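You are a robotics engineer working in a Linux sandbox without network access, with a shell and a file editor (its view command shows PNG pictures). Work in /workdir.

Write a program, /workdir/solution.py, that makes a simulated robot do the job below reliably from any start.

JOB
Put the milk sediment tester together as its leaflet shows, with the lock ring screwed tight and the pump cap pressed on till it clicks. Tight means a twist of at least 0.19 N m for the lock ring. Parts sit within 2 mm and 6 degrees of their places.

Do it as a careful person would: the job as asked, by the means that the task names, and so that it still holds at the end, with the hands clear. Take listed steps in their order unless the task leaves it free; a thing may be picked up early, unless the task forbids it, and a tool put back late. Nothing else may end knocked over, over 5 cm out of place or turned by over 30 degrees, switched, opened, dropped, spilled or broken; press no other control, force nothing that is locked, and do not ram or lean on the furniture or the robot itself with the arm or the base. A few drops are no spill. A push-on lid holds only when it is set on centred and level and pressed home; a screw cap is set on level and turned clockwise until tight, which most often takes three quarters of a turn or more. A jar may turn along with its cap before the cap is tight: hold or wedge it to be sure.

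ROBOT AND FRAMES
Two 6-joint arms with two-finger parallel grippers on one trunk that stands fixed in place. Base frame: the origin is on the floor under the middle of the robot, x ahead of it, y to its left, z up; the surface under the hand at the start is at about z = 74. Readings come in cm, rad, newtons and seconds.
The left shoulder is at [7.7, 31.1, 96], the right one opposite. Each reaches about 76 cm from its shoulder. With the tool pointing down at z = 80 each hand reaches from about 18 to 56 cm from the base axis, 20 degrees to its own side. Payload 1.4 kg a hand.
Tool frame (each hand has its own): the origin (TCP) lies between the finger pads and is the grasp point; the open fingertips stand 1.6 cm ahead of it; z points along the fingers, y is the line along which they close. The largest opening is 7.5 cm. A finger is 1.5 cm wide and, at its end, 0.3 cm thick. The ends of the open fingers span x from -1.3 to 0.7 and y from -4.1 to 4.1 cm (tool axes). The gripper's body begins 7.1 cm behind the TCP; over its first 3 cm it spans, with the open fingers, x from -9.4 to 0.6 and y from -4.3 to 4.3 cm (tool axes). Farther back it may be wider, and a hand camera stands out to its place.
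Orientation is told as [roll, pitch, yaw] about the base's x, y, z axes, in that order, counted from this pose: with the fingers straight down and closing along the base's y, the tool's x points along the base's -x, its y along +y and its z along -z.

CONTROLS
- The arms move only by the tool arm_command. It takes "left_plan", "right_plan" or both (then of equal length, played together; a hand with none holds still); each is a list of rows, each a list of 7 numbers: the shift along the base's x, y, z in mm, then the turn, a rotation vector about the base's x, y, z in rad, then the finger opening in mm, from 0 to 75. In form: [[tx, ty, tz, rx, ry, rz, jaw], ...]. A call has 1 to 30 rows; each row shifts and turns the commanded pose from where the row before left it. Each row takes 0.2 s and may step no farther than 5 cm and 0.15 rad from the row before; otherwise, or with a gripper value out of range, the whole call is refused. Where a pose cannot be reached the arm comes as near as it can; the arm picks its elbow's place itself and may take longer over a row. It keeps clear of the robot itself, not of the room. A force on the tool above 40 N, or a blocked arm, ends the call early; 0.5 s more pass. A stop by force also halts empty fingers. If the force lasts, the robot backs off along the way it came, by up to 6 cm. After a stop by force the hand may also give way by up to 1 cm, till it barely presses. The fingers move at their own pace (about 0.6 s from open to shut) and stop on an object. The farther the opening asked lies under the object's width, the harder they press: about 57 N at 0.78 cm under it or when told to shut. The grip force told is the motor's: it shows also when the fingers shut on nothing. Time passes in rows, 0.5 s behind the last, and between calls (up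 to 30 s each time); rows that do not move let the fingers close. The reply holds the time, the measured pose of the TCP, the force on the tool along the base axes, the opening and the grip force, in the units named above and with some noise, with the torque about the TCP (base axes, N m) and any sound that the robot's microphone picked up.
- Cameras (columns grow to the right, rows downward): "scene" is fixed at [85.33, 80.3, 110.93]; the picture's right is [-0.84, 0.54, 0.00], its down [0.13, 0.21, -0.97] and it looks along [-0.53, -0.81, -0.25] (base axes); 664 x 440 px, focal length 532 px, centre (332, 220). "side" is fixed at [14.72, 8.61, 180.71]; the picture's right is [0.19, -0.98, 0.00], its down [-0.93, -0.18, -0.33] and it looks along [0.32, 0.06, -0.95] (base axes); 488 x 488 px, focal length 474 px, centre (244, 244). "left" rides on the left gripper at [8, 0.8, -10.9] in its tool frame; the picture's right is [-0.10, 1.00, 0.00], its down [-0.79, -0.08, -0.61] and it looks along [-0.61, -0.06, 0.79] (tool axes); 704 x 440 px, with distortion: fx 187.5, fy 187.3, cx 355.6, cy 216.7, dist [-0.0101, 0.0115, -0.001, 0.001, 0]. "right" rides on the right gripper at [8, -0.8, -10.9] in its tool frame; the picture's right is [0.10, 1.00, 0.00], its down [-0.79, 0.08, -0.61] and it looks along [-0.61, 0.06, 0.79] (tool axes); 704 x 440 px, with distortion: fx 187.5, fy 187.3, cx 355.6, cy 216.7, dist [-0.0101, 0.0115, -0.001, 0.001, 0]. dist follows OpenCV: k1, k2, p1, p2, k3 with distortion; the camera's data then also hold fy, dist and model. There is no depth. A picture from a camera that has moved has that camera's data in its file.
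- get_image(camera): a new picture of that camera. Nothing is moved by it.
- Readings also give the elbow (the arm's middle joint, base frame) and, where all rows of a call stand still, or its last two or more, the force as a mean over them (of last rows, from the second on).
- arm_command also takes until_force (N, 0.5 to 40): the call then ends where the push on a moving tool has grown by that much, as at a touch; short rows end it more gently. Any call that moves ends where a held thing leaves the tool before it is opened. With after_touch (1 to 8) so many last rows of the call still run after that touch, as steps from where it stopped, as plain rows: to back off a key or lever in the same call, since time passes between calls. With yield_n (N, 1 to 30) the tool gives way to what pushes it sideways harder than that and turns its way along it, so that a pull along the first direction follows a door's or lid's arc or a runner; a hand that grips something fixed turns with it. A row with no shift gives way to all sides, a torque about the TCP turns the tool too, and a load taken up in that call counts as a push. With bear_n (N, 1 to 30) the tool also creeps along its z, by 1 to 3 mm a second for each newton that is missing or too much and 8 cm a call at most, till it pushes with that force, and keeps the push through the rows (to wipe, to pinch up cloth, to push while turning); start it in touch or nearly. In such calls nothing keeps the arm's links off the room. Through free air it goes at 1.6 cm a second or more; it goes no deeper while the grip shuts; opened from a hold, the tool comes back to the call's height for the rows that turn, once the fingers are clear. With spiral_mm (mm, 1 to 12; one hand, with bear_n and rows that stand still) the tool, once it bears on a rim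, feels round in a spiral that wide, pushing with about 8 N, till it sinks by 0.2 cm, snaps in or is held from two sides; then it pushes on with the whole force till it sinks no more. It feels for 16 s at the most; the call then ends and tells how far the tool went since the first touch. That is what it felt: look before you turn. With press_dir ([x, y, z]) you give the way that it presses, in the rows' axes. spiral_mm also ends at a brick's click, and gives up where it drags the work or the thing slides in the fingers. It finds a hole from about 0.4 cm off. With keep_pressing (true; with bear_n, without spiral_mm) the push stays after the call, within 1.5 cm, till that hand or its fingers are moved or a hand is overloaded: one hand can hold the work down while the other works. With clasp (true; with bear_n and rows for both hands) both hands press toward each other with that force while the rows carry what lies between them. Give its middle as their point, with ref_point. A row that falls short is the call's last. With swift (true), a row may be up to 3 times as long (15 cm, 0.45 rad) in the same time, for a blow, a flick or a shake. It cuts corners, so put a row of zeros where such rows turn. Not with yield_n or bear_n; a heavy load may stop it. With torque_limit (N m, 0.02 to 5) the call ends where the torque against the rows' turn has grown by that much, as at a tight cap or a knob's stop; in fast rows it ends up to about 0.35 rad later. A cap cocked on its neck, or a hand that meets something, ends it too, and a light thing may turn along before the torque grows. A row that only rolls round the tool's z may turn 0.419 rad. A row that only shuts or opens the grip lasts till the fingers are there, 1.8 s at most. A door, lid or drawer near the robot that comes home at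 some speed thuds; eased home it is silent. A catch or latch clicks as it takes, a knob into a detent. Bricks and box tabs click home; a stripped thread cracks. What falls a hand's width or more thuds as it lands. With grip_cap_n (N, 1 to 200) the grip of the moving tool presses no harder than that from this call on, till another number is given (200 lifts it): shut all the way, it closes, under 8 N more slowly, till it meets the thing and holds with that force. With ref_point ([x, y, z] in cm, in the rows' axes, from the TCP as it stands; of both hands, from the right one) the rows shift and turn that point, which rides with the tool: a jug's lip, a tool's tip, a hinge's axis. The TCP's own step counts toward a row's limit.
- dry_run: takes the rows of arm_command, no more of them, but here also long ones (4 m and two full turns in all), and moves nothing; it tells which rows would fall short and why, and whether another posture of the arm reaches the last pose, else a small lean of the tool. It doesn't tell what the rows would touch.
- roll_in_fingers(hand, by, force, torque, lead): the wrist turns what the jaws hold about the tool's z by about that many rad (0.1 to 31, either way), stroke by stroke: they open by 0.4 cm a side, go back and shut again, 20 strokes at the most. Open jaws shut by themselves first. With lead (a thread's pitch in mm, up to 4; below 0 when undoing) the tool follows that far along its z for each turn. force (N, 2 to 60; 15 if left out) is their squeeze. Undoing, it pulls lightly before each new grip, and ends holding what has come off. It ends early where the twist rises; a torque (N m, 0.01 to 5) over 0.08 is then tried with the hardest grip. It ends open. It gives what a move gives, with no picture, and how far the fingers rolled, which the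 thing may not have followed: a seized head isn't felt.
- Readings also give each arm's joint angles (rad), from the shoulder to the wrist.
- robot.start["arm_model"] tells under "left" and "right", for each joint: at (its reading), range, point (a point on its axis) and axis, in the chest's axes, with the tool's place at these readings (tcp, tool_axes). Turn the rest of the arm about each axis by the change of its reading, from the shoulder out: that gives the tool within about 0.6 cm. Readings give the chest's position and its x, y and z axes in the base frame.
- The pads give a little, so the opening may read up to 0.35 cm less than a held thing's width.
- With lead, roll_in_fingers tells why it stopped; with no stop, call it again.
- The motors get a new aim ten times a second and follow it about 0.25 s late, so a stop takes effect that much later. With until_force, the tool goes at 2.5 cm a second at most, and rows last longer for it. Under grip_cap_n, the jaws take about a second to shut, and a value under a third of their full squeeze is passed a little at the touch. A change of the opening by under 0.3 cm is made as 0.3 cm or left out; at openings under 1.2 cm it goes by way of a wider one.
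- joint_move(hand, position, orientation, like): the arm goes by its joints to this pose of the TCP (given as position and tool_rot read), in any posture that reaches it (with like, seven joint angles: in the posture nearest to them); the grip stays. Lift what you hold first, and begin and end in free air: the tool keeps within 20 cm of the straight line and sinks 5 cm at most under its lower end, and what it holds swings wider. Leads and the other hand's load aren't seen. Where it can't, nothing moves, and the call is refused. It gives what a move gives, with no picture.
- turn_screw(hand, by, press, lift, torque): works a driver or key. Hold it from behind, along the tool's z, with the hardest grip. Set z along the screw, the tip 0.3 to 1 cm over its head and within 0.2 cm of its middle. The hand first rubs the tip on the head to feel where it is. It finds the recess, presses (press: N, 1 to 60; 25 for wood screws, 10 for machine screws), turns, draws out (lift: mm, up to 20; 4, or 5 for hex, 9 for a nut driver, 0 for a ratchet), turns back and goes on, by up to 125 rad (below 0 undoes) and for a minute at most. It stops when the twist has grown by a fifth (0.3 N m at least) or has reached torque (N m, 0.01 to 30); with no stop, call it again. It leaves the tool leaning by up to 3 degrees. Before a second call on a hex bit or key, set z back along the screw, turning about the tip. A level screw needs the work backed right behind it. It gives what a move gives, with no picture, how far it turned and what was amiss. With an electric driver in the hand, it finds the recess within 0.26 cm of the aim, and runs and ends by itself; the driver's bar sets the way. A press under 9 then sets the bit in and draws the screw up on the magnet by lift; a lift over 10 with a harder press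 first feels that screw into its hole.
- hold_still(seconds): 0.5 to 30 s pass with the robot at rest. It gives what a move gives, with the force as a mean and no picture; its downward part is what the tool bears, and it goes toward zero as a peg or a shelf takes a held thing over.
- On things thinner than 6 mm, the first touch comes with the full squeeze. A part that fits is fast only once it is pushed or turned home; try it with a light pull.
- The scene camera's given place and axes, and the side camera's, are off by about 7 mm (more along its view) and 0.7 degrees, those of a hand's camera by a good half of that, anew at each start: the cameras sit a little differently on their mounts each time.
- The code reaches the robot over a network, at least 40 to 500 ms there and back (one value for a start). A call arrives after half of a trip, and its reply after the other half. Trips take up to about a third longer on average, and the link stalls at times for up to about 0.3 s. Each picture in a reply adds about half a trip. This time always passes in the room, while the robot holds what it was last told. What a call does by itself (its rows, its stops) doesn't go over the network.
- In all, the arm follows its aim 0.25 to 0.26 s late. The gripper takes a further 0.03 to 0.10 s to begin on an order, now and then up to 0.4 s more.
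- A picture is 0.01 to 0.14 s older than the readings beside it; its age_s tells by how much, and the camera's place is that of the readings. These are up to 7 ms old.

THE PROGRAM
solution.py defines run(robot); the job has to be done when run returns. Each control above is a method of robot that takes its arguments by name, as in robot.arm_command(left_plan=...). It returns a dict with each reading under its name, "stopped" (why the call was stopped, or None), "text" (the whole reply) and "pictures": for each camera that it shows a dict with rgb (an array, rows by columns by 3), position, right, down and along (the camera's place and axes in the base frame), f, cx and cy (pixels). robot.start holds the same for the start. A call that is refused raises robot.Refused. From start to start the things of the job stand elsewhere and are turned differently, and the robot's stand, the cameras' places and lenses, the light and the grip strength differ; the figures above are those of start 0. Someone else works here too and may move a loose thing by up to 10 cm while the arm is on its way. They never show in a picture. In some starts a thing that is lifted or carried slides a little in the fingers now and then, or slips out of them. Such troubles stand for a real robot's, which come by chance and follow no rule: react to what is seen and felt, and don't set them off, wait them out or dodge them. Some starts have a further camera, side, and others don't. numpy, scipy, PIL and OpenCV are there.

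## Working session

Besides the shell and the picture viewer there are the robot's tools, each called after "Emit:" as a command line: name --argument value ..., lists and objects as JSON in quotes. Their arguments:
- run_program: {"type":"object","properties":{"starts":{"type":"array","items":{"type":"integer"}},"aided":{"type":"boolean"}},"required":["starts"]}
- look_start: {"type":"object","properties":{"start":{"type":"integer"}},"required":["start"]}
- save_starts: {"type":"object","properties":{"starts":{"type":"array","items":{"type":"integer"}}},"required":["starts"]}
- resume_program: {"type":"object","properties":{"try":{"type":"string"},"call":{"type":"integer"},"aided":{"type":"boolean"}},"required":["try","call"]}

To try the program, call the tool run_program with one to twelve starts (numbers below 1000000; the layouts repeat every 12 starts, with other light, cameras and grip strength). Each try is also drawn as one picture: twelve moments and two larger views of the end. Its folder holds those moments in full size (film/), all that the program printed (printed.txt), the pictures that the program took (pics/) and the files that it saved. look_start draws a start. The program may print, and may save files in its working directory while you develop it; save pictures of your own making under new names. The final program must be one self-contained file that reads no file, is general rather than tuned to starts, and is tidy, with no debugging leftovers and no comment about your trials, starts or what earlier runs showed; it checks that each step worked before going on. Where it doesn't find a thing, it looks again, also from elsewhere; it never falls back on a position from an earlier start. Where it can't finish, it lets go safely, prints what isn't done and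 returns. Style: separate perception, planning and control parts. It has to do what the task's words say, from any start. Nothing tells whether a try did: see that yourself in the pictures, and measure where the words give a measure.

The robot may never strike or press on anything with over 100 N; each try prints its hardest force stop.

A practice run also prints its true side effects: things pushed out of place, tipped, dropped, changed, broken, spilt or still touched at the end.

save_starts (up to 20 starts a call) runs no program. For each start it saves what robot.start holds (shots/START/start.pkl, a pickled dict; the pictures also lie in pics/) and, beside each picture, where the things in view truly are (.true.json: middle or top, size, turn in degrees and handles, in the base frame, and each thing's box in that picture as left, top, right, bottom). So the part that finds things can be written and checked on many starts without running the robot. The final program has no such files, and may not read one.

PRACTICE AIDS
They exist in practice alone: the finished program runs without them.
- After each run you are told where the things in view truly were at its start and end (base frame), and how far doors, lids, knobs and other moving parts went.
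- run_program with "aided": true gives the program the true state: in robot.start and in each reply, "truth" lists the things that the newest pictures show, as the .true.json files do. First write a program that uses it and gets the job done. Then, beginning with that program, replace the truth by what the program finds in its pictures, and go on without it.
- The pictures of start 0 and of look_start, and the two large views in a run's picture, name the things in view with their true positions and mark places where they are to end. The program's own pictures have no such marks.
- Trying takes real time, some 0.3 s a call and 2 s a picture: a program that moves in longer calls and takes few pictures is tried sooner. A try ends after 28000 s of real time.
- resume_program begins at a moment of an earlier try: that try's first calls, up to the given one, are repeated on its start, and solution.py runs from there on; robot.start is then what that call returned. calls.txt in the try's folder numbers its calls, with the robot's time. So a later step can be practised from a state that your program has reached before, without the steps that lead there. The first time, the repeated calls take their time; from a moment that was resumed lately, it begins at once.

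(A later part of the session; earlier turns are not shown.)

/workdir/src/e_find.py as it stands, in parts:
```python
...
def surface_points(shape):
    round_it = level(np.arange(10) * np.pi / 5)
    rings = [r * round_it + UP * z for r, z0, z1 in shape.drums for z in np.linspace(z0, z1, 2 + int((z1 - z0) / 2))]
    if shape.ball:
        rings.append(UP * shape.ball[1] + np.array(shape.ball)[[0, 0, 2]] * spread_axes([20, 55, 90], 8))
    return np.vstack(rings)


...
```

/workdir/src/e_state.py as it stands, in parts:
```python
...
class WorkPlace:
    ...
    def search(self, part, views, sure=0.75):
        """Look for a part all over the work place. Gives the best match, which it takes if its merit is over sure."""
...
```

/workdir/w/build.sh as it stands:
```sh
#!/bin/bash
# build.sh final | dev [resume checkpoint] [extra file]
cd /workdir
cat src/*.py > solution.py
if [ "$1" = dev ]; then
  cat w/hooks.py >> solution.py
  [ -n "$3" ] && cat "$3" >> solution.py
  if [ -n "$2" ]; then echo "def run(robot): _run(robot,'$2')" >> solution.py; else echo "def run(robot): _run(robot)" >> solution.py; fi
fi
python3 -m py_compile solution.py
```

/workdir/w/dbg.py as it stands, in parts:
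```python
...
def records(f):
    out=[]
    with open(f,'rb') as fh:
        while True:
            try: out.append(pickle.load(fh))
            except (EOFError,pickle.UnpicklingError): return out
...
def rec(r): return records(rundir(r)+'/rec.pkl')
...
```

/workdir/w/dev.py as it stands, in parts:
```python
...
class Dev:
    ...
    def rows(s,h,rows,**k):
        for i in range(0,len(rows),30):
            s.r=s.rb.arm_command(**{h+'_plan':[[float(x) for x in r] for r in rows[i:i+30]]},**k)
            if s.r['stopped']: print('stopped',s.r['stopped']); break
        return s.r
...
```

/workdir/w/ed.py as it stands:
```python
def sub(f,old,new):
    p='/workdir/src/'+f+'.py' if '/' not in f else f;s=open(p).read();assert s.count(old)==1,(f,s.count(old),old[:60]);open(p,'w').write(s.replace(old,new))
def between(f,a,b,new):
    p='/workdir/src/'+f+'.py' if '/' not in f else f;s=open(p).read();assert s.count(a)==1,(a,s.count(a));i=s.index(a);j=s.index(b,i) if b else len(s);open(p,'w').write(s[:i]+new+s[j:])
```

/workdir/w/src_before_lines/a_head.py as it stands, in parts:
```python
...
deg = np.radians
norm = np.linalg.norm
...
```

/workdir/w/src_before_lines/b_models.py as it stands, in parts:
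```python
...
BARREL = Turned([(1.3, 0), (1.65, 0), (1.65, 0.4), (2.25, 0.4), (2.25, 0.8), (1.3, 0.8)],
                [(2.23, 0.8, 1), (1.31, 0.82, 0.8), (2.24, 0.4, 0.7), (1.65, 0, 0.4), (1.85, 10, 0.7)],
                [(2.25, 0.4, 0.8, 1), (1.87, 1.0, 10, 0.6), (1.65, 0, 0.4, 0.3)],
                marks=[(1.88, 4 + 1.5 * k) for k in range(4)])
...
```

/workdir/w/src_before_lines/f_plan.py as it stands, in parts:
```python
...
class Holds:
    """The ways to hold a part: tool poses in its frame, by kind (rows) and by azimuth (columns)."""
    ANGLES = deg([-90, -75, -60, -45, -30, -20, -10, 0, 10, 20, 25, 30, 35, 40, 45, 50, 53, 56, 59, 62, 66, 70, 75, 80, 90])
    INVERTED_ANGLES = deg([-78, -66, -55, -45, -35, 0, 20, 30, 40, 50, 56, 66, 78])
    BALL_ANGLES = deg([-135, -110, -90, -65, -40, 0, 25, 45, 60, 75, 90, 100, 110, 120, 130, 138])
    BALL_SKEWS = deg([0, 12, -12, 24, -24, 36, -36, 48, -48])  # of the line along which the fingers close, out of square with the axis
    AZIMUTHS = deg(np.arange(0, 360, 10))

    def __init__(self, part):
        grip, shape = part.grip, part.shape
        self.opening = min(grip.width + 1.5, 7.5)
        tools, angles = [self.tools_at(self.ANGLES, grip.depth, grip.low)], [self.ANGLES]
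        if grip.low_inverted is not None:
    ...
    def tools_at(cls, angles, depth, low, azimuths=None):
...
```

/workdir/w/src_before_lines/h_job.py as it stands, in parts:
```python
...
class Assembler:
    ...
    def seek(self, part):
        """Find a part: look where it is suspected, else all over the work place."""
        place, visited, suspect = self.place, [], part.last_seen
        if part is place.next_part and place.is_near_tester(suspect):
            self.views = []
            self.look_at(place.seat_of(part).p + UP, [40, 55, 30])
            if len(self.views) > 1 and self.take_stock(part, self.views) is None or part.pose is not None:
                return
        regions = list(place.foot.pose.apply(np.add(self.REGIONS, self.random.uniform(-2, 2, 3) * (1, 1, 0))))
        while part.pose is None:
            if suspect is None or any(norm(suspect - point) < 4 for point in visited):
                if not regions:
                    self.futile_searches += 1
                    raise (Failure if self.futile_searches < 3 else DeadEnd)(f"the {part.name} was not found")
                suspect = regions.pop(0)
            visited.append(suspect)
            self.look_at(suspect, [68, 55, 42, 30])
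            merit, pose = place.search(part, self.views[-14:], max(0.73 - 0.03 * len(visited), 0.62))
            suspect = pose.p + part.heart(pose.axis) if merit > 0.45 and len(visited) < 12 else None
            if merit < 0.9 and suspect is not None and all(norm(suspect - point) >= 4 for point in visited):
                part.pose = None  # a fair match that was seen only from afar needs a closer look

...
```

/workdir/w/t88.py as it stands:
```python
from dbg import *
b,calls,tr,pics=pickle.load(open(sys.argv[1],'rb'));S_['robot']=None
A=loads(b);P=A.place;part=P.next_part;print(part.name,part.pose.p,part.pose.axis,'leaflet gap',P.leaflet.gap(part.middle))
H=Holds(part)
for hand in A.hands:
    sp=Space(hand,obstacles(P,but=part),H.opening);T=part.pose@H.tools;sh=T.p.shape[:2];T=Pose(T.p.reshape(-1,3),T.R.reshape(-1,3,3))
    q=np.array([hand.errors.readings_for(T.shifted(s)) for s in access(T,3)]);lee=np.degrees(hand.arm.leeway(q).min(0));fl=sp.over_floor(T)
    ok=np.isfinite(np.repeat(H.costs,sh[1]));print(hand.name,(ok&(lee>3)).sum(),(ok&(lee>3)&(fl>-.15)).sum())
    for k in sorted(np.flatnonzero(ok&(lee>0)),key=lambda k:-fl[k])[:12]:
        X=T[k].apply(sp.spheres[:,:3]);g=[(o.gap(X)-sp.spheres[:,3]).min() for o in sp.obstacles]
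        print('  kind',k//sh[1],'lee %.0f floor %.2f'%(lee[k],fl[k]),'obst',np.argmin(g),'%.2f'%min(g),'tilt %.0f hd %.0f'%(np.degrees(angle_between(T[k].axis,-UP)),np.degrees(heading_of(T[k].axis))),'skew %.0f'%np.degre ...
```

```bash
cd /workdir/w; export OMP_NUM_THREADS=1 OPENBLAS_NUM_THREADS=1; sed -i "s/part=P.next_part;print/part=P.next_part;part.pose=part.pose or Pose((66.6,-0.82,76.27),rot_between(UP,unit(np.array([1.5,5,-.17]))));print/" t88.py; python3 t88.py /workdir/runs/052_start226/ck_668.pkl
```

```text
tester barrel [66.6  -0.82 76.27] [ 0.29  0.96 -0.03] leaflet gap 5.694212814122189
left 102 0
  kind 25 lee 2 floor -0.33 obst 1 2.90 tilt 35 hd 2 skew -33 [-25.  78.  34.  33.  73. -99.]
  kind 24 lee 4 floor -0.37 obst 2 3.16 tilt 33 hd -20 skew -33 [-19.  77.  38.  29.  88. -94.]
  kind 23 lee 1 floor -0.40 obst 2 3.13 tilt 35 hd -37 skew -33 [-16.  82.  31.  31. 100. -91.]
  kind 1 lee 5 floor -0.44 obst 1 2.42 tilt 37 hd -45 skew 33 [-23.  76.  40.  27. 100.  83.]
  kind 2 lee 5 floor -0.45 obst 2 3.11 tilt 45 hd -64 skew 33 [-18.  77.  39.  27. 118.  86.]
  kind 25 lee 16 floor -0.60 obst 8 2.19 tilt 44 hd -1 skew -43 [-25.  68.  61.   6.  71. -99.]
  kind 27 lee 5 floor -0.63 obst 1 -0.08 tilt 52 hd 28 skew -43 [ -32.   79.   38.   27.   44. -108.]
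  kind 26 lee 13 floor -0.63 obst 1 1.22 tilt 47 hd 15 skew -43 [ -29.   71.   54.   14.   57. -103.]
  kind 0 lee 14 floor -0.63 obst 1 -0.63 tilt 43 hd -19 skew 43 [-28.  71.  56.   7.  81.  79.]
  kind 24 lee 17 floor -0.65 obst 12 1.75 tilt 43 hd -19 skew -43 [-19.  69.  62.   3.  87. -94.]
  kind 23 lee 15 floor -0.67 obst 9 2.00 tilt 45 hd -33 skew -43 [-16.  72.  58.   4. 100. -92.]
  kind 3 lee 12 floor -0.68 obst 9 2.12 tilt 61 hd -73 skew 43 [-14.  75.  52.   8. 136.  90.]
right 17 0
  kind 28 lee 4 floor -0.34 obst 1 -0.52 tilt 52 hd 44 skew -33 [ 28.  81.  36.  11.  77. -55.]
  kind 28 lee 12 floor -0.60 obst 1 -1.20 tilt 57 hd 38 skew -43 [ 30.  76.  51.  -6.  82. -60.]
  kind 27 lee 4 floor -0.63 obst 1 -0.08 tilt 52 hd 28 skew -43 [ 32.  82.  36.   9.  93. -59.]
  kind 28 lee 16 floor -0.79 obst 12 -2.25 tilt 64 hd 34 skew -53 [ 31.  76.  60. -20.  87. -66.]
  kind 27 lee 11 floor -0.81 obst 12 -1.48 tilt 59 hd 24 skew -53 [ 34.  79.  50.  -8.  98. -64.]
  kind 28 lee 18 floor -0.89 obst 12 -4.08 tilt 70 hd 31 skew -63 [ 32.  78.  64. -32.  90. -73.]
  kind 26 lee 6 floor -0.91 obst 12 -0.73 tilt 65 hd 9 skew -63 [ 37.  87.  39.  -8. 115. -68.]
  kind 27 lee 14 floor -0.91 obst 12 -3.27 tilt 67 hd 21 skew -63 [ 35.  80.  56. -23. 103. -71.]
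  kind 26 lee 7 floor -1.42 obst 9 -1.65 tilt 74 hd 8 skew -73 [ 38.  90.  43. -25. 119. -77.]
  kind 0 lee 1 floor -1.46 obst 1 -2.33 tilt 73 hd -17 skew 73 [ 39.  95.  29.  -7. 142. 110.]
  kind 27 lee 15 floor -1.53 obst 10 -3.68 tilt 75 hd 19 skew -73 [ 36.  84.  58. -37. 106. -79.]
  kind 28 lee 18 floor -1.68 obst 10 -4.34 tilt 77 hd 29 skew -73 [ 33.  82.  65. -44.  93. -80.]
```

```bash
cd /workdir/w; export OMP_NUM_THREADS=1 OPENBLAS_NUM_THREADS=1; cat > e1.py <<'EOF'
from ed import *
sub('f_plan','''        if shape.ball:
            skews''','''        if shape is BARREL:  # shallow holds, for when it lies far out and a finger has to slant in under it
            tools.append(self.tools_at(self.SHALLOW_ANGLES, 0.3, 5))
            costs.append(np.full(len(self.SHALLOW_ANGLES), 25))
        if shape.ball:
            skews''')
sub('f_plan','''    BALL_ANGLES =''','''    SHALLOW_ANGLES = deg([-120, -105, -90, -75, -60, -45, 45, 60, 75, 90, 105])
    BALL_ANGLES =''')
EOF
python3 e1.py; python3 t88.py /workdir/runs/052_start226/ck_668.pkl | head -10; cd ..;  w/build.sh dev /workdir/runs/052_start226/ck_668.pkl
```

```text
tester barrel [66.6  -0.82 76.27] [ 0.29  0.96 -0.03] leaflet gap 5.694212814122189
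left 154 4
  kind 48 lee 3 floor 0.18 obst 1 3.70 tilt 35 hd 7 skew -33 [-25.  76.  37.  33.  70. -99.]
  kind 47 lee 5 floor 0.16 obst 9 3.55 tilt 33 hd -20 skew -33 [-20.  75.  41.  28.  87. -95.]
  kind 41 lee 6 floor 0.08 obst 1 2.14 tilt 37 hd -45 skew 33 [-24.  74.  42.  26. 100.  82.]
  kind 42 lee 6 floor 0.01 obst 8 3.23 tilt 45 hd -64 skew 33 [-19.  75.  42.  26. 117.  85.]
  kind 48 lee 17 floor -0.16 obst 8 2.37 tilt 45 hd 3 skew -43 [-25.  67.  63.   6.  68. -99.]
  kind 40 lee 15 floor -0.16 obst 1 -0.47 tilt 43 hd -19 skew 43 [-29.  70.  57.   7.  80.  78.]
  kind 47 lee 18 floor -0.18 obst 12 1.48 tilt 43 hd -19 skew -43 [-20.  67.  64.   3.  87. -95.]
  kind 39 lee 4 floor -0.24 obst 1 -1.29 tilt 45 hd 3 skew 43 [-33.  81.  36.  21.  63.  74.]
```

Emit:
resume_program --try "052_start226" --call 668 --aided true

```text
start 226: the program ran to its end; ended at 2002 s after 106 calls; force stops 0; side effects: none; picture: runs/053_start226/film.png
truly, at the start (base frame, cm): drain insert middle [32.7, 7.0, 75.1], turned -17.0 degrees; sieve disc middle [48.3, 13.7, 76.4], turned -85.0 degrees; seal ring middle [42.6, 31.8, 74.7], turned -100.0 degrees; filter pad middle [43.0, 14.0, 76.4], turned -90.0 degrees; tester barrel middle [62.8, 13.9, 79.0], turned 79.0 degrees; lock ring middle [56.3, -24.2, 76.2], turned -19.0 degrees; pump cap middle [39.4, -19.6, 76.4], turned -70.0 degrees; test sample middle [39.0, 43.5, 78.0], turned -90.0 degrees; test sample middle [46.5, 43.5, 78.0], turned -90.0 degrees; test sample middle [39.0, 51.0, 78.0], turned -90.0 degrees; test sample middle [54.0, 43.5, 78.0], turned -90.0 degrees; test sample middle [46.5, 51.0, 78.0], turned -90.0 degrees; test sample middle [39.0, 58.5, 78.0], turned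 -90.0 degrees; clamp knob middle [46.0, -42.5, 75.1], turned -90.0 degrees; test sample middle [46.5, 58.5, 78.0], turned -90.0 degrees
truly, at the end (base frame, cm): drain insert middle [51.9, 0.0, 80.9], turned 60.0 degrees; seal ring middle [51.9, 0.1, 82.8], turned -150.0 degrees; filter pad middle [51.9, 0.0, 82.9], turned -138.0 degrees; tester barrel middle [46.4, 40.8, 76.0], turned -79.0 degrees; lock ring middle [56.3, -24.2, 76.2], turned -19.0 degrees; pump cap middle [39.4, -19.6, 76.4], turned -70.0 degrees; test sample middle [39.0, 43.5, 78.0], turned -90.0 degrees; test sample middle [46.2, 44.5, 78.0], turned -87.0 degrees; test sample middle [39.0, 51.0, 78.0], turned -90.0 degrees; rubber stopper middle [37.8, -50.5, 75.9], turned -90.0 degrees; clamp knob middle [46.0, -42.5, 75.1], turned -90.0 degrees; rubber stopper middle [43.0, -50.5, 75.9], turned -90.0 degrees; test sample middle [46.5, 51.0, 78.0], turned -90.0 degrees; rubber stopper middle [37.8, -56.5, 75.9], turned -90.0 degrees; rubber stopper middle [48.2, -50.5, 75.9], turned -90.0 degrees; test sample middle [54.0, 43.5, 78.0], turned -90.0 degrees
[774] CPU LIMIT
[774] TRUE off drai [-1  0  0] siev [-1  0  0] seal [-1  1  0] filt [-1  0  0] test [ -56  408 -121] lock [  43 -242  -61] pump [-126 -196 -197]
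[774] END real 1130s cpu 976s stack 4
```

```bash
cd /workdir; cat runs/053_start226/log.txt | cut -c1-200 | head -40
```

```text
[668 1302s] ==== checkpoint tester
[676 1325s] #1 search tester barrel 2 0.39 [49.63 40.85 74.12] 
[684 1378s] #2 search tester barrel 4 0.49 [ 73.21 -22.87  83.54] 
[692 1432s] #3 search tester barrel 6 0.39 [49.78 40.51 74.11] 
[701 1487s] #4 search tester barrel 8 0.39 [49.78 40.51 74.11] 
[709 1538s] #5 search tester barrel 10 0.39 [39.14 40.84 73.99] 
[717 1592s] #6 search tester barrel 12 0.39 [39.14 40.84 73.99] 
[725 1647s] #7 search tester barrel 14 0.45 [49.93 41.74 76.05] 
[733 1698s] #8 search tester barrel 14 0.37 [40.82 38.86 76.04] 
[741 1756s] #9 search tester barrel 14 0.39 [40.76 39.17 76.09] 
[749 1806s] #10 search tester barrel 14 0.39 [40.76 39.17 76.09] 
[757 1861s] #11 search tester barrel 14 0.39 [40.76 39.17 76.09] 
[765 1913s] #12 search tester barrel 14 0.46 [40.81 38.89 76.11] 
[773 1968s] #13 search tester barrel 14 0.46 [40.81 38.89 76.11] 
[774 2002s] CPU LIMIT
[774 2002s] TRUE off drai [-1  0  0] siev [-1  0  0] seal [-1  1  0] filt [-1  0  0] test [ -56  408 -121] lock [  43 -242  -61] pump [-126 -196 -197]
[774 2002s] END real 1130s cpu 976s stack 4
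```

```bash
cd /workdir/w; export OMP_NUM_THREADS=1 OPENBLAS_NUM_THREADS=1; cat > t89.py <<'EOF'
from dbg import *
import re
for d in sorted(glob.glob('/workdir/runs/0[3-9]*_start*')):
    if not os.path.exists(d+'/log.txt') or not os.path.exists(d+'/rec.pkl'): continue
    L=open(d+'/log.txt').read().splitlines()
    ev=[(int(l[1:].split()[0]),i) for i,l in enumerate(L) if 'STOP' in l and 'held thing' in l]
    if not ev: continue
    R={n:(name,k,r) for n,name,k,r in records(d+'/rec.pkl')}
    for n,i in ev:
        name,k,r=R[n];h='left' if 'left_plan' in k else 'right';row=int(re.search(r'row (\d+)',r['stopped']).group(1));rows=np.array(k[h+'_plan'])
        part=next((l.split('] ')[1].split(':')[0] for l in L[i:i+4] if 'slipped' in l),'?')
        shut=max(m for m,(nm,kk,rr) in R.items() if m<n and nm=='arm_command' and 'grip_cap_n' in kk and h+'_plan' in kk and kk[h+'_plan'][0][6]==0)
        path=sum(norm(np.array(R[m][1][h+'_plan'])[:,:3],axis=1).sum() for m in range(shut,n) if m in R and h+'_plan' in R[m][1])+norm(rows[:row,:3],axis=1).sum()
        found=next((l for l in L[i:] if ('search' in l or 'held' in l and 'STOP' not in l) and 'est-true' in l and norm(np.array(l.split('est-true')[1].split('[')[1].split(']')[0].split(),float))<8),'')
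        print(d[-12:],n,part[:6],'at',np.round(r[h+'_position']),'row %d/%d'%(row,len(rows)),'v',np.round(rows[min(row,len(rows))-1,:3]/2),'t %.0f'%(r['time']-R[shut][2]['time']),'path %.0f'%(path/10),re.findall(r'\[[^\]]*\]',found)[1:2],found[-8:])
EOF
python3 t89.py
```

```text
s/031_start0 232 sieve  at [25. -8. 89.] row 6/9 v [-1.  1.  9.] t 6 path 15 ['[24.41 -8.63 74.07]'] tilt 2/0
s/032_start6 259 seal r at [ 55. -14.  78.] row 7/8 v [0. 0. 0.] t 4 path 3 ['[ 55.32 -14.25  73.8 ]'] tilt 2/0
s/032_start6 363 seal r at [ 53. -15.  89.] row 6/9 v [-3. -1.  8.] t 8 path 15 ['[ 55.78 -14.69  73.88]'] tilt 1/0
s/032_start6 400 seal r at [ 54. -15.  85.] row 4/9 v [-3. -1. 13.] t 8 path 11 ['[ 56.45 -14.6   73.96]'] tilt 1/0
s/032_start6 439 seal r at [ 55. -15.  85.] row 3/9 v [-6. -2. 13.] t 11 path 12 ['[ 55.53 -14.69  73.89]'] tilt 1/0
s/032_start6 468 seal r at [ 54. -15.  87.] row 5/9 v [-4. -1. 13.] t 8 path 14 ['[ 56.74 -14.86  73.87]'] tilt 1/0
s/032_start6 519 seal r at [ 55. -15.  87.] row 5/9 v [-4. -1. 13.] t 8 path 14 ['[ 56.16 -15.42  73.92]'] tilt 0/0
s/032_start6 550 while  at [ 56. -15.  81.] row 7/7 v [0. 0. 0.] t 10 path 6 [] 
043_start142 143 sieve  at [47. 14. 80.] row 7/8 v [0. 0. 0.] t 4 path 3 ['[47.93 13.28 75.12]'] lt 16/35
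045_start220 73 drain  at [51. -1. 88.] row 9/14 v [ -2. -13.   6.] t 7 path 26 ['[48.95  9.8  73.91]'] tilt 1/0
046_start226 78 drain  at [45.  1. 86.] row 7/11 v [12. -2.  5.] t 7 path 19 ['[42.17  7.66 73.93]'] lt 2/169
046_start226 592 tester at [55.  2. 96.] row 8/12 v [-8. -8.  8.] t 8 path 22 [] 
046_start226 873 tester at [50. 27. 90.] row 10/23 v [  3. -11.   4.] t 8 path 26 [] 
046_start229 69 drain  at [59. -2. 79.] row 7/7 v [0. 0. 0.] t 4 path 3 ['[59.   -1.85 73.93]'] tilt 0/0
046_start232 726 pump c at [49.  5. 87.] row 10/23 v [ 4. -7.  8.] t 8 path 21 ['[49.68  7.77 81.27]']  152/152
046_start236 476 lock r at [ 45. -14.  81.] row 7/7 v [0. 0. 0.] t 4 path 3 ['[ 46.01 -13.8   74.03]'] tilt 0/0
046_start237 367 filter at [49.  6. 89.] row 6/11 v [  6. -11.   7.] t 6 path 17 ['[46.79  9.04 74.43]'] lt 15/18
046_start237 534 lock r at [ 43. -11.  80.] row 7/7 v [0. 0. 0.] t 4 path 3 ['[ 41.88 -11.79  73.98]'] tilt 0/0
052_start226 647 tester at [60. 10. 94.] row 8/9 v [0. 0. 0.] t 8 path 18 ['[66.62 -0.79 76.24]'] lt 92/92
```

```bash
cd /workdir/w; cat > e1.py <<'EOF'
from ed import *
sub('h_job','self.futile_searches < 3','self.futile_searches < 2')
EOF
python3 e1.py; cd ..; w/build.sh dev; df -h /workdir | tail -1
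```

```text
/dev/vda        252G   13G   70G  15% /
```

Emit:
run_program --starts '[240,241,242,243,244,245,247,248,249,250,251]' --aided true

```text
start 240: the program ran to its end; ended at 1219 s after 768 calls; force stops 0; side effects: none; picture: runs/054_start240/film.png
truly, at the start (base frame, cm): drain insert middle [59.2, 19.8, 75.1], turned -151.0 degrees; sieve disc middle [59.4, 9.6, 76.7], turned -125.0 degrees; seal ring middle [42.6, 3.3, 74.7], turned -149.0 degrees; filter pad middle [55.0, 14.6, 76.4], turned -140.0 degrees; tester barrel middle [34.6, -6.0, 79.0], turned -52.0 degrees; lock ring middle [38.8, -29.3, 76.2], turned -174.0 degrees; pump cap middle [50.0, -15.2, 76.4], turned -169.0 degrees; leaflet middle [33.1, -61.4, 87.3], turned -135.0 degrees; stand cover middle [20.9, -43.5, 75.5], turned -135.0 degrees; rubber stopper middle [12.5, -34.4, 75.9], turned -135.0 degrees; clamp knob middle [16.6, -27.2, 75.1], turned -135.0 degrees
truly, at the end (base frame, cm): drain insert middle [50.9, -1.4, 80.9], turned 170.0 degrees; sieve disc middle [51.0, -1.3, 82.2], turned -148.0 degrees; seal ring middle [51.0, -1.3, 82.8], turned -159.0 degrees; filter pad middle [51.0, -1.3, 82.9], turned -167.0 degrees; tester barrel middle [51.0, -1.3, 88.1], turned -42.0 degrees; lock ring middle [50.9, -1.4, 82.3], turned -96.0 degrees; pump cap middle [51.0, -1.3, 96.0], turned -127.0 degrees; clamp knob middle [16.6, -27.2, 75.1], turned -135.0 degrees; stand cover middle [20.9, -43.5, 75.5], turned -135.0 degrees; rubber stopper middle [12.5, -34.4, 75.9], turned -135.0 degrees; leaflet middle [33.1, -61.4, 87.3], turned -135.0 degrees
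[398] lock ring: it slipped out of the fingers
[768] The tester is assembled.
[768] TRUE off drai [2 2 0] siev [3 3 0] seal [3 3 0] filt [3 3 0] test [3 3 0] lock [2 2 0] pump [ 3  3 -1]
[768] END real 1020s cpu 145s stack 7

start 241: the program ran to its end; ended at 1174 s after 772 calls; force stops 0; side effects: none; picture: runs/054_start241/film.png
truly, at the start (base frame, cm): drain insert middle [59.1, -1.9, 75.1], turned -39.0 degrees; sieve disc middle [47.6, 3.7, 76.1], turned -89.0 degrees; seal ring middle [52.9, 21.4, 74.7], turned 105.0 degrees; filter pad middle [43.5, 3.3, 76.4], turned -90.0 degrees; tester barrel middle [49.5, -38.9, 79.0], turned -114.0 degrees; lock ring middle [38.6, -16.5, 76.2], turned 27.0 degrees; pump cap middle [51.9, -27.7, 76.4], turned -38.0 degrees; test sample middle [39.0, 41.0, 78.0], turned -90.0 degrees; test sample middle [39.0, 48.5, 78.0], turned -90.0 degrees; test sample middle [39.0, 33.5, 78.0], turned -90.0 degrees; test sample middle [46.5, 41.0, 78.0], turned -90.0 degrees; test sample middle [46.5, 48.5, 78.0], turned -90.0 degrees; test sample middle [46.5, 33.5, 78.0], turned -90.0 degrees; rubber stopper middle [37.8, -60.5, 75.9], turned -90.0 degrees; rubber stopper middle [37.8, -66.5, 75.9], turned -90.0 degrees; rubber stopper middle [43.0, -60.5, 75.9], turned -90.0 degrees
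truly, at the end (base frame, cm): drain insert middle [52.0, -10.0, 80.9], turned -22.0 degrees; sieve disc middle [52.0, -10.0, 82.2], turned -62.0 degrees; seal ring middle [52.1, -10.0, 82.8], turned 55.0 degrees; filter pad middle [52.0, -10.0, 82.9], turned -89.0 degrees; tester barrel middle [52.1, -9.9, 88.1], turned -68.0 degrees; lock ring middle [52.0, -10.0, 82.3], turned 22.0 degrees; pump cap middle [52.1, -9.9, 96.0], turned -156.0 degrees; test sample middle [39.0, 33.5, 78.0], turned -90.0 degrees; test sample middle [39.0, 41.0, 78.0], turned -90.0 degrees; test sample middle [46.5, 33.5, 78.0], turned -90.0 degrees; test sample middle [39.0, 48.5, 78.0], turned -90.0 degrees; test sample middle [46.5, 41.0, 78.0], turned -90.0 degrees; test sample middle [46.5, 48.5, 78.0], turned -90.0 degrees; test sample middle [54.0, 33.5, 78.0], turned -90.0 degrees; clamp knob middle [46.0, -52.5, 75.1], turned -90.0 degrees; test sample middle [54.0, 48.5, 78.0], turned -90.0 degrees
[772] The tester is assembled.
[772] TRUE off drai [0 0 0] siev [0 0 0] seal [1 0 0] filt [0 0 0] test [1 1 0] lock [0 0 0] pump [ 1  1 -1]
[772] END real 1001s cpu 147s stack 7

start 242: the program ran to its end; ended at 1212 s after 713 calls; force stops 0; side effects: none; picture: runs/054_start242/film.png
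truly, at the start (base frame, cm): drain insert middle [39.5, 20.2, 75.1], turned 50.0 degrees; sieve disc middle [51.7, 9.2, 76.4], turned -86.0 degrees; seal ring middle [58.5, -15.0, 74.7], turned 59.0 degrees; filter pad middle [43.0, 9.0, 76.4], turned -90.0 degrees; tester barrel middle [40.0, -34.9, 79.0], turned -14.0 degrees; lock ring middle [49.2, -28.5, 76.2], turned -124.0 degrees; pump cap middle [42.0, -12.7, 76.4], turned -128.0 degrees; test sample middle [39.0, 38.5, 78.0], turned -90.0 degrees; test sample middle [39.0, 46.0, 78.0], turned -90.0 degrees; test sample middle [39.0, 53.5, 78.0], turned -90.0 degrees; test sample middle [46.5, 38.5, 78.0], turned -90.0 degrees; test sample middle [46.5, 46.0, 78.0], turned -90.0 degrees; test sample middle [46.5, 53.5, 78.0], turned -90.0 degrees; test sample middle [54.0, 38.5, 78.0], turned -90.0 degrees; test sample middle [54.0, 53.5, 78.0], turned -90.0 degrees; test sample middle [61.5, 46.0, 78.0], turned -90.0 degrees
truly, at the end (base frame, cm): drain insert middle [52.0, -4.9, 80.9], turned 18.0 degrees; sieve disc middle [52.0, -4.9, 82.2], turned -135.0 degrees; seal ring middle [52.1, -4.9, 82.8], turned 54.0 degrees; filter pad middle [52.1, -4.9, 82.9], turned -90.0 degrees; tester barrel middle [52.1, -4.9, 88.1], turned 36.0 degrees; lock ring middle [52.0, -5.0, 82.3], turned -87.0 degrees; pump cap middle [52.1, -4.9, 96.0], turned 155.0 degrees; test sample middle [39.0, 38.5, 78.0], turned -90.0 degrees; test sample middle [39.0, 46.0, 78.0], turned -90.0 degrees; test sample middle [46.5, 38.5, 78.0], turned -90.0 degrees; test sample middle [46.5, 46.0, 78.0], turned -90.0 degrees; test sample middle [39.0, 53.5, 78.0], turned -90.0 degrees; clamp knob middle [46.0, -47.5,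 75.1], turned -90.0 degrees; test sample middle [54.0, 38.5, 78.0], turned -90.0 degrees; rubber stopper middle [37.8, -55.5, 75.9], turned -90.0 degrees; test sample middle [46.5, 53.5, 78.0], turned -90.0 degrees
[713] The tester is assembled.
[713] TRUE off drai [0 1 0] siev [0 1 0] seal [1 1 0] filt [1 1 0] test [1 1 0] lock [0 0 0] pump [ 1  1 -1]
[713] END real 1005s cpu 148s stack 7

start 243: the program ran to its end; ended at 1508 s after 1043 calls; force stops 0; side effects: none; picture: runs/054_start243/film.png
truly, at the start (base frame, cm): drain insert middle [52.8, -18.9, 75.1], turned -74.0 degrees; sieve disc middle [54.4, 8.6, 76.7], turned -86.0 degrees; seal ring middle [55.0, 19.7, 74.7], turned -30.0 degrees; filter pad middle [49.1, 9.1, 76.4], turned -86.0 degrees; tester barrel middle [43.0, -13.4, 79.0], turned -11.0 degrees; lock ring middle [42.9, -33.4, 76.2], turned 9.0 degrees; pump cap middle [62.0, -24.2, 76.4], turned -130.0 degrees; test sample middle [44.0, 46.0, 78.0], turned -90.0 degrees; test sample middle [44.0, 38.5, 78.0], turned -90.0 degrees; test sample middle [44.0, 53.5, 78.0], turned -90.0 degrees; rubber stopper middle [42.8, -55.5, 75.9], turned -90.0 degrees; test sample middle [51.5, 46.0, 78.0], turned -90.0 degrees; test sample middle [51.5, 38.5, 78.0], turned -90.0 degrees; test sample middle [51.5, 53.5, 78.0], turned -90.0 degrees; rubber stopper middle [48.0, -55.5, 75.9], turned -90.0 degrees; rubber stopper middle [48.0, -61.5, 75.9], turned -90.0 degrees
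truly, at the end (base frame, cm): drain insert middle [57.0, -5.0, 80.9], turned -89.0 degrees; sieve disc middle [57.0, -5.0, 82.2], turned -98.0 degrees; seal ring middle [57.0, -4.9, 82.8], turned -62.0 degrees; filter pad middle [57.0, -5.0, 82.9], turned -94.0 degrees; tester barrel middle [57.0, -5.0, 88.1], turned -2.0 degrees; lock ring middle [57.0, -5.0, 82.3], turned 34.0 degrees; pump cap middle [57.0, -5.0, 96.0], turned -126.0 degrees; test sample middle [44.0, 38.5, 78.0], turned -90.0 degrees; test sample middle [44.0, 46.0, 78.0], turned -90.0 degrees; test sample middle [51.5, 38.5, 78.0], turned -90.0 degrees; test sample middle [44.0, 53.5, 78.0], turned -90.0 degrees; test sample middle [51.5, 46.0, 78.0], turned -90.0 degrees; rubber stopper middle [42.8, -55.5, 75.9], turned -90.0 degrees; clamp knob middle [51.0, -47.5, 75.1], turned -90.0 degrees; test sample middle [59.0, 38.5, 78.0], turned -90.0 degrees; test sample middle [51.5, 53.5, 78.0], turned -90.0 degrees
[61] drain insert: the drain insert is no longer where it was seen
[296] drain insert: it does not go in
[638] tester barrel: it does not sit properly
[1043] The tester is assembled.
[1043] TRUE off drai [0 0 0] siev [0 0 0] seal [0 1 0] filt [0 0 0] test [0 0 0] lock [0 0 0] pump [ 0  0 -1]
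[1043] END real 1209s cpu 182s stack 7

start 244: the program ran to its end; ended at 1116 s after 757 calls; force stops 0; side effects: none; picture: runs/054_start244/film.png
truly, at the start (base frame, cm): drain insert middle [47.5, 17.7, 75.1], turned 166.0 degrees; sieve disc middle [50.2, 4.2, 76.7], turned -97.0 degrees; seal ring middle [41.1, -5.5, 74.7], turned -24.0 degrees; filter pad middle [43.0, 4.0, 76.4], turned -90.0 degrees; tester barrel middle [43.6, -15.8, 79.0], turned 2.0 degrees; lock ring middle [49.7, -35.6, 76.2], turned -146.0 degrees; pump cap middle [62.6, -6.9, 76.4], turned 169.0 degrees; test sample middle [39.0, 33.5, 78.0], turned -90.0 degrees; test sample middle [46.5, 33.5, 78.0], turned -90.0 degrees; test sample middle [39.0, 41.0, 78.0], turned -90.0 degrees; test sample middle [54.0, 33.5, 78.0], turned -90.0 degrees; test sample middle [46.5, 41.0, 78.0], turned -90.0 degrees
truly, at the end (base frame, cm): drain insert middle [52.1, -10.0, 80.9], turned 134.0 degrees; sieve disc middle [52.0, -10.0, 82.2], turned -103.0 degrees; seal ring middle [52.1, -10.0, 82.8], turned -25.0 degrees; filter pad middle [52.0, -10.0, 82.9], turned -94.0 degrees; tester barrel middle [52.1, -10.0, 88.1], turned -1.0 degrees; lock ring middle [52.0, -10.0, 82.3], turned -105.0 degrees; pump cap middle [52.1, -10.0, 96.0], turned 150.0 degrees; test sample middle [39.0, 33.5, 78.0], turned -90.0 degrees; test sample middle [39.0, 41.0, 78.0], turned -90.0 degrees; test sample middle [46.5, 33.5, 78.0], turned -90.0 degrees; test sample middle [39.0, 48.5, 78.0], turned -90.0 degrees; test sample middle [46.5, 41.0, 78.0], turned -90.0 degrees; test sample middle [46.5, 48.5, 78.0], turned -90.0 degrees; test sample middle [54.0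, 33.5, 78.0], turned -90.0 degrees; clamp knob middle [46.0, -52.5, 75.1], turned -90.0 degrees; test sample middle [54.0, 48.5, 78.0], turned -90.0 degrees
[757] The tester is assembled.
[757] TRUE off drai [1 0 0] siev [0 0 0] seal [1 0 0] filt [0 0 0] test [1 0 0] lock [0 0 0] pump [ 1  0 -1]
[757] END real 947s cpu 141s stack 7

start 245: the program ran to its end; ended at 1459 s after 753 calls; force stops 0; side effects: none; picture: runs/054_start245/film.png
truly, at the start (base frame, cm): drain insert middle [61.4, -13.3, 75.1], turned 22.0 degrees; sieve disc middle [50.4, 4.3, 76.7], turned -92.0 degrees; seal ring middle [53.7, 13.7, 74.7], turned 133.0 degrees; filter pad middle [42.8, 4.2, 76.4], turned -89.0 degrees; tester barrel middle [54.9, -35.5, 79.0], turned -140.0 degrees; lock ring middle [39.8, -15.3, 76.2], turned 7.0 degrees; pump cap middle [44.7, -28.2, 76.4], turned 99.0 degrees; test sample middle [39.0, 41.0, 78.0], turned -90.0 degrees; test sample middle [39.0, 33.5, 78.0], turned -90.0 degrees; test sample middle [39.0, 48.5, 78.0], turned -90.0 degrees; test sample middle [46.5, 41.0, 78.0], turned -90.0 degrees; test sample middle [46.5, 33.5, 78.0], turned -90.0 degrees; test sample middle [46.5, 48.5, 78.0], turned -90.0 degrees; test sample middle [54.0, 33.5, 78.0], turned -90.0 degrees; test sample middle [54.0, 48.5, 78.0], turned -90.0 degrees; clamp knob middle [46.0, -52.5, 75.1], turned -90.0 degrees
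truly, at the end (base frame, cm): drain insert middle [52.0, -10.0, 80.9], turned 97.0 degrees; sieve disc middle [52.1, -10.1, 82.2], turned -96.0 degrees; seal ring middle [52.0, -10.0, 82.8], turned 97.0 degrees; filter pad middle [52.1, -10.0, 82.9], turned -93.0 degrees; tester barrel middle [52.0, -10.0, 88.1], turned -94.0 degrees; lock ring middle [52.0, -10.0, 82.3], turned -4.0 degrees; pump cap middle [52.0, -10.0, 96.0], turned -149.0 degrees; test sample middle [39.0, 33.5, 78.0], turned -90.0 degrees; test sample middle [39.0, 41.0, 78.0], turned -90.0 degrees; test sample middle [46.5, 33.5, 78.0], turned -90.0 degrees; test sample middle [39.0, 48.5, 78.0], turned -90.0 degrees; test sample middle [46.5, 41.0, 78.0], turned -90.0 degrees; test sample middle [46.5, 48.5, 78.0], turned -90.0 degrees; test sample middle [54.0, 33.5, 78.0], turned -90.0 degrees; clamp knob middle [46.0, -52.5, 75.1], turned -90.0 degrees; test sample middle [54.0, 48.5, 78.0], turned -90.0 degrees
[69] drain insert: the drain insert is no longer where it was seen
[291] filter pad: it is off centre
[753] The tester is assembled.
[753] TRUE off drai [0 0 0] siev [ 1 -1  0] seal [0 0 0] filt [1 0 0] test [0 0 0] lock [0 0 0] pump [ 0  0 -1]
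[753] END real 1042s cpu 142s stack 7

start 247: the program ran to its end; ended at 1404 s after 809 calls; force stops 0; side effects: none; picture: runs/054_start247/film.png
truly, at the start (base frame, cm): drain insert middle [54.2, 19.1, 75.1], turned -3.0 degrees; sieve disc middle [50.7, 4.2, 76.7], turned -88.0 degrees; seal ring middle [40.9, -7.3, 74.7], turned -163.0 degrees; filter pad middle [43.0, 4.0, 76.4], turned -90.0 degrees; tester barrel middle [36.4, -18.1, 79.0], turned 41.0 degrees; lock ring middle [62.0, -4.0, 76.2], turned 150.0 degrees; pump cap middle [52.3, -30.8, 76.4], turned 1.0 degrees; test sample middle [39.0, 41.0, 78.0], turned -90.0 degrees; test sample middle [39.0, 48.5, 78.0], turned -90.0 degrees; test sample middle [39.0, 33.5, 78.0], turned -90.0 degrees; test sample middle [46.5, 41.0, 78.0], turned -90.0 degrees; test sample middle [46.5, 48.5, 78.0], turned -90.0 degrees; test sample middle [46.5, 33.5, 78.0], turned -90.0 degrees; test sample middle [54.0, 48.5, 78.0], turned -90.0 degrees; test sample middle [54.0, 33.5, 78.0], turned -90.0 degrees; test sample middle [61.5, 41.0, 78.0], turned -90.0 degrees
truly, at the end (base frame, cm): drain insert middle [52.0, -10.0, 80.9], turned -43.0 degrees; sieve disc middle [52.1, -10.0, 82.2], turned -96.0 degrees; seal ring middle [52.1, -10.0, 82.8], turned -156.0 degrees; filter pad middle [52.0, -10.0, 82.9], turned -101.0 degrees; tester barrel middle [52.0, -9.9, 88.1], turned 57.0 degrees; lock ring middle [52.0, -10.0, 82.3], turned -173.0 degrees; pump cap middle [52.0, -9.9, 96.0], turned -152.0 degrees; test sample middle [39.0, 33.5, 78.0], turned -90.0 degrees; test sample middle [39.0, 41.0, 78.0], turned -90.0 degrees; test sample middle [46.5, 33.5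, 78.0], turned -90.0 degrees; test sample middle [39.0, 48.5, 78.0], turned -90.0 degrees; test sample middle [46.5, 41.0, 78.0], turned -90.0 degrees; test sample middle [46.5, 48.5, 78.0], turned -90.0 degrees; test sample middle [54.0, 33.5, 78.0], turned -90.0 degrees; clamp knob middle [46.0, -52.5, 75.1], turned -90.0 degrees; test sample middle [54.0, 48.5, 78.0], turned -90.0 degrees
[298] filter pad: it is off centre
[423] lock ring: it slipped out of the fingers
[809] The tester is assembled.
[809] TRUE off drai [0 0 0] siev [1 0 0] seal [1 0 0] filt [0 0 0] test [0 1 0] lock [0 0 0] pump [ 0  1 -1]
[809] END real 1052s cpu 145s stack 7

start 248: the program ran to its end; ended at 1300 s after 746 calls; force stops 0; side effects: none; picture: runs/054_start248/film.png
truly, at the start (base frame, cm): drain insert middle [46.4, 14.6, 75.1], turned -170.0 degrees; sieve disc middle [57.5, 8.6, 76.0], turned -93.0 degrees; seal ring middle [53.9, 15.4, 74.7], turned 147.0 degrees; filter pad middle [48.0, 9.0, 76.4], turned -90.0 degrees; tester barrel middle [47.4, -5.1, 79.0], turned 106.0 degrees; lock ring middle [46.3, -13.9, 76.2], turned -82.0 degrees; pump cap middle [45.8, -31.1, 76.4], turned 130.0 degrees; test sample middle [44.0, 46.0, 78.0], turned -90.0 degrees; test sample middle [44.0, 38.5, 78.0], turned -90.0 degrees; test sample middle [44.0, 53.5, 78.0], turned -90.0 degrees; test sample middle [51.5, 46.0, 78.0], turned -90.0 degrees; test sample middle [51.5, 38.5, 78.0], turned -90.0 degrees; test sample middle [51.5, 53.5, 78.0], turned -90.0 degrees; test sample middle [59.0, 38.5, 78.0], turned -90.0 degrees; test sample middle [59.0, 53.5, 78.0], turned -90.0 degrees; clamp knob middle [51.0, -47.5, 75.1], turned -90.0 degrees
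truly, at the end (base frame, cm): drain insert middle [57.0, -5.0, 80.9], turned 166.0 degrees; sieve disc middle [57.1, -5.0, 82.2], turned -118.0 degrees; seal ring middle [57.1, -5.0, 82.8], turned 167.0 degrees; filter pad middle [57.1, -5.0, 82.9], turned -80.0 degrees; tester barrel middle [57.0, -5.0, 88.1], turned 117.0 degrees; lock ring middle [57.0, -5.0, 82.3], turned -90.0 degrees; pump cap middle [57.0, -5.0, 96.0], turned 147.0 degrees; test sample middle [44.0, 38.5, 78.0], turned -90.0 degrees; test sample middle [44.0, 46.0, 78.0], turned -90.0 degrees; test sample middle [51.5, 38.5, 78.0], turned -90.0 degrees; test sample middle [44.0, 53.5, 78.0], turned -90.0 degrees; test sample middle [51.5, 46.0, 78.0], turned -90.0 degrees; rubber stopper middle [42.8, -55.5, 75.9], turned -90.0 degrees; clamp knob middle [51.0, -47.5, 75.1], turned -90.0 degrees; test sample middle [59.0, 38.5, 78.0], turned -90.0 degrees; test sample middle [51.5, 53.5, 78.0], turned -90.0 degrees
[647] pump cap: it slipped out of the fingers
[746] The tester is assembled.
[746] TRUE off drai [0 0 0] siev [1 0 0] seal [1 0 0] filt [1 0 0] test [0 0 0] lock [0 0 0] pump [ 0  0 -1]
[746] END real 999s cpu 136s stack 7

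start 249: the program ran to its end; ended at 1488 s after 854 calls; force stops 0; side effects: none; picture: runs/054_start249/film.png
truly, at the start (base frame, cm): drain insert middle [36.9, -2.2, 75.1], turned -60.0 degrees; sieve disc middle [49.4, 14.1, 76.7], turned -89.0 degrees; seal ring middle [61.4, -5.9, 74.7], turned 1.0 degrees; filter pad middle [43.1, 14.2, 76.4], turned -96.0 degrees; tester barrel middle [52.6, -10.0, 79.0], turned -137.0 degrees; lock ring middle [42.5, -12.0, 76.2], turned -120.0 degrees; pump cap middle [48.6, -22.3, 76.4], turned -105.0 degrees; clamp knob middle [46.0, -42.5, 75.1], turned -90.0 degrees; rubber stopper middle [37.8, -50.5, 75.9], turned -90.0 degrees; rubber stopper middle [43.0, -50.5, 75.9], turned -90.0 degrees; rubber stopper middle [48.2, -50.5, 75.9], turned -90.0 degrees; test sample middle [39.0, 43.5, 78.0], turned -90.0 degrees; rubber stopper middle [37.8, -56.5, 75.9], turned -90.0 degrees; rubber stopper middle [43.0, -56.5, 75.9], turned -90.0 degrees; test sample middle [46.5, 43.5, 78.0], turned -90.0 degrees; rubber stopper middle [48.2, -56.5, 75.9], turned -90.0 degrees
truly, at the end (base frame, cm): drain insert middle [52.0, 0.1, 80.9], turned -52.0 degrees; sieve disc middle [52.1, 0.1, 82.2], turned -108.0 degrees; seal ring middle [52.0, 0.1, 82.8], turned 44.0 degrees; filter pad middle [52.1, 0.1, 82.9], turned -114.0 degrees; tester barrel middle [52.0, 0.1, 88.1], turned -117.0 degrees; lock ring middle [52.0, 0.0, 82.3], turned -103.0 degrees; pump cap middle [52.0, 0.1, 96.0], turned -124.0 degrees; test sample middle [39.0, 43.5, 78.0], turned -90.0 degrees; test sample middle [46.5, 43.5, 78.0], turned -90.0 degrees; test sample middle [39.0, 51.0, 78.0], turned -90.0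 degrees; rubber stopper middle [37.8, -50.5, 75.9], turned -90.0 degrees; clamp knob middle [46.0, -42.5, 75.1], turned -90.0 degrees; rubber stopper middle [43.0, -50.5, 75.9], turned -90.0 degrees; test sample middle [46.5, 51.0, 78.0], turned -90.0 degrees; rubber stopper middle [37.8, -56.5, 75.9], turned -90.0 degrees; test sample middle [54.0, 43.5, 78.0], turned -90.0 degrees
[343] filter pad: it is off centre
[405] tester barrel: it slipped out of the fingers
[854] The tester is assembled.
[854] TRUE off drai [0 1 0] siev [1 1 0] seal [0 1 0] filt [1 1 0] test [0 1 0] lock [0 0 0] pump [ 0  1 -1]
[854] END real 1177s cpu 190s stack 7

start 250: the program ran to its end; ended at 1099 s after 681 calls; force stops 0; side effects: none; picture: runs/054_start250/film.png
truly, at the start (base frame, cm): drain insert middle [32.7, 7.0, 75.1], turned -16.0 degrees; sieve disc middle [48.3, 13.7, 76.4], turned -85.0 degrees; seal ring middle [42.6, 31.8, 74.7], turned -100.0 degrees; filter pad middle [43.0, 14.0, 76.4], turned -90.0 degrees; tester barrel middle [62.8, 13.9, 79.0], turned 79.0 degrees; lock ring middle [56.4, -24.2, 76.2], turned -19.0 degrees; pump cap middle [39.4, -19.6, 76.4], turned -70.0 degrees; test sample middle [39.0, 43.5, 78.0], turned -90.0 degrees; test sample middle [46.5, 43.5, 78.0], turned -90.0 degrees; test sample middle [54.0, 43.5, 78.0], turned -90.0 degrees; test sample middle [39.0, 51.0, 78.0], turned -90.0 degrees; test sample middle [46.5, 51.0, 78.0], turned -90.0 degrees; test sample middle [39.0, 58.5, 78.0], turned -90.0 degrees; test sample middle [46.5, 58.5, 78.0], turned -90.0 degrees
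truly, at the end (base frame, cm): drain insert middle [52.0, 0.1, 80.9], turned -14.0 degrees; sieve disc middle [52.0, 0.0, 82.2], turned 169.0 degrees; seal ring middle [52.0, 0.0, 82.8], turned -145.0 degrees; filter pad middle [52.0, 0.0, 82.9], turned -118.0 degrees; tester barrel middle [51.9, 0.0, 88.1], turned 54.0 degrees; lock ring middle [52.0, 0.0, 82.3], turned 8.0 degrees; pump cap middle [51.9, 0.0, 96.0], turned -130.0 degrees; test sample middle [39.0, 43.5, 78.0], turned -90.0 degrees; test sample middle [46.5, 43.5, 78.0], turned -90.0 degrees; test sample middle [39.0, 51.0, 78.0], turned -90.0 degrees; rubber stopper middle [37.8, -50.5, 75.9], turned -90.0 degrees; clamp knob middle [46.0, -42.5, 75.1], turned -90.0 degrees; rubber stopper middle [43.0, -50.5, 75.9], turned -90.0 degrees; test sample middle [46.5, 51.0, 78.0], turned -90.0 degrees; rubber stopper middle [37.8, -56.5, 75.9], turned -90.0 degrees; test sample middle [54.0, 43.5, 78.0], turned -90.0 degrees
[61] drain insert: the drain insert is no longer where it was seen
[681] The tester is assembled.
[681] TRUE off drai [0 1 0] siev [0 0 0] seal [0 0 0] filt [0 0 0] test [-1  0  0] lock [0 0 0] pump [-1  0 -1]
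[681] END real 871s cpu 125s stack 7

start 251: the program ran to its end; ended at 3952 s after 2230 calls; force stops 0; side effects: sed pad on the floor; sed sieve is still touched; picture: runs/054_start251/film.png
truly, at the start (base frame, cm): drain insert middle [44.4, -13.7, 75.1], turned -4.0 degrees; sieve disc middle [48.3, 4.4, 76.4], turned -99.0 degrees; seal ring middle [45.6, 16.2, 74.7], turned -143.0 degrees; filter pad middle [43.0, 4.0, 76.4], turned -90.0 degrees; tester barrel middle [32.7, -16.6, 79.0], turned -69.0 degrees; lock ring middle [64.5, 0.3, 76.2], turned -144.0 degrees; pump cap middle [60.5, -15.4, 76.4], turned -94.0 degrees; test sample middle [39.0, 41.0, 78.0], turned -90.0 degrees; test sample middle [39.0, 48.5, 78.0], turned -90.0 degrees; test sample middle [39.0, 33.5, 78.0], turned -90.0 degrees; test sample middle [46.5, 41.0, 78.0], turned -90.0 degrees; test sample middle [46.5, 48.5, 78.0], turned -90.0 degrees; test sample middle [46.5, 33.5, 78.0], turned -90.0 degrees; test sample middle [54.0, 48.5, 78.0], turned -90.0 degrees; test sample middle [54.0, 33.5, 78.0], turned -90.0 degrees; test sample middle [61.5, 41.0, 78.0], turned -90.0 degrees
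truly, at the end (base frame, cm): drain insert middle [52.0, -10.1, 80.9], turned -28.0 degrees; sieve disc middle [8.1, -8.2, 15.7], turned -8.0 degrees; seal ring middle [67.5, -6.3, 74.7], turned 29.0 degrees; filter pad middle [-2.7, -111.0, 1.7], turned -113.0 degrees; tester barrel middle [63.3, -27.9, 76.1], turned 33.0 degrees; lock ring middle [47.7, -26.0, 76.2], turned 103.0 degrees; pump cap middle [66.9, -16.0, 76.4], turned -5.0 degrees; test sample middle [39.0, 33.5, 78.0], turned -90.0 degrees; test sample middle [39.0, 41.0, 78.0], turned -90.0 degrees; test sample middle [46.5, 33.5, 78.0], turned -90.0 degrees; test sample middle [46.5, 41.0, 78.0], turned -90.0 degrees; test sample middle [46.5, 48.5, 78.0], turned -90.0 degrees; test sample middle [54.0, 33.5, 78.0], turned -90.0 degrees; clamp knob middle [46.0, -52.5, 75.1], turned -90.0 degrees; test sample middle [54.0, 48.5, 78.0], turned -90.0 degrees; rubber stopper middle [37.8, -60.5, 75.9], turned -90.0 degrees
[136] sieve disc: it slipped out of the fingers
[441] lock ring: it lies otherwise than it seemed
[704] lock ring: it does not go in
[982] lock ring: it does not go in
[1287] lock ring: it does not go in
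[1484] lock ring: it does not go in
[1525] lock ring: it can't be set down as it is held
[1762] lock ring: it does not go in
[1797] lock ring: it lies otherwise than it seemed
[2016] lock ring: it does not go in
[2058] tester barrel: it slipped out of the fingers
[2181] tester barrel: it is not on the tester
[2230] CPU LIMIT
[2230] TRUE off drai [ 0 -1  0] siev [-439   18 -665] seal [155  37 -81] filt [ -547 -1010  -812] test [ 113 -179 -120] lock [ -43 -160  -61] pump [ 149  -60 -197]
[2230] END real 3180s cpu 1024s stack 4
```

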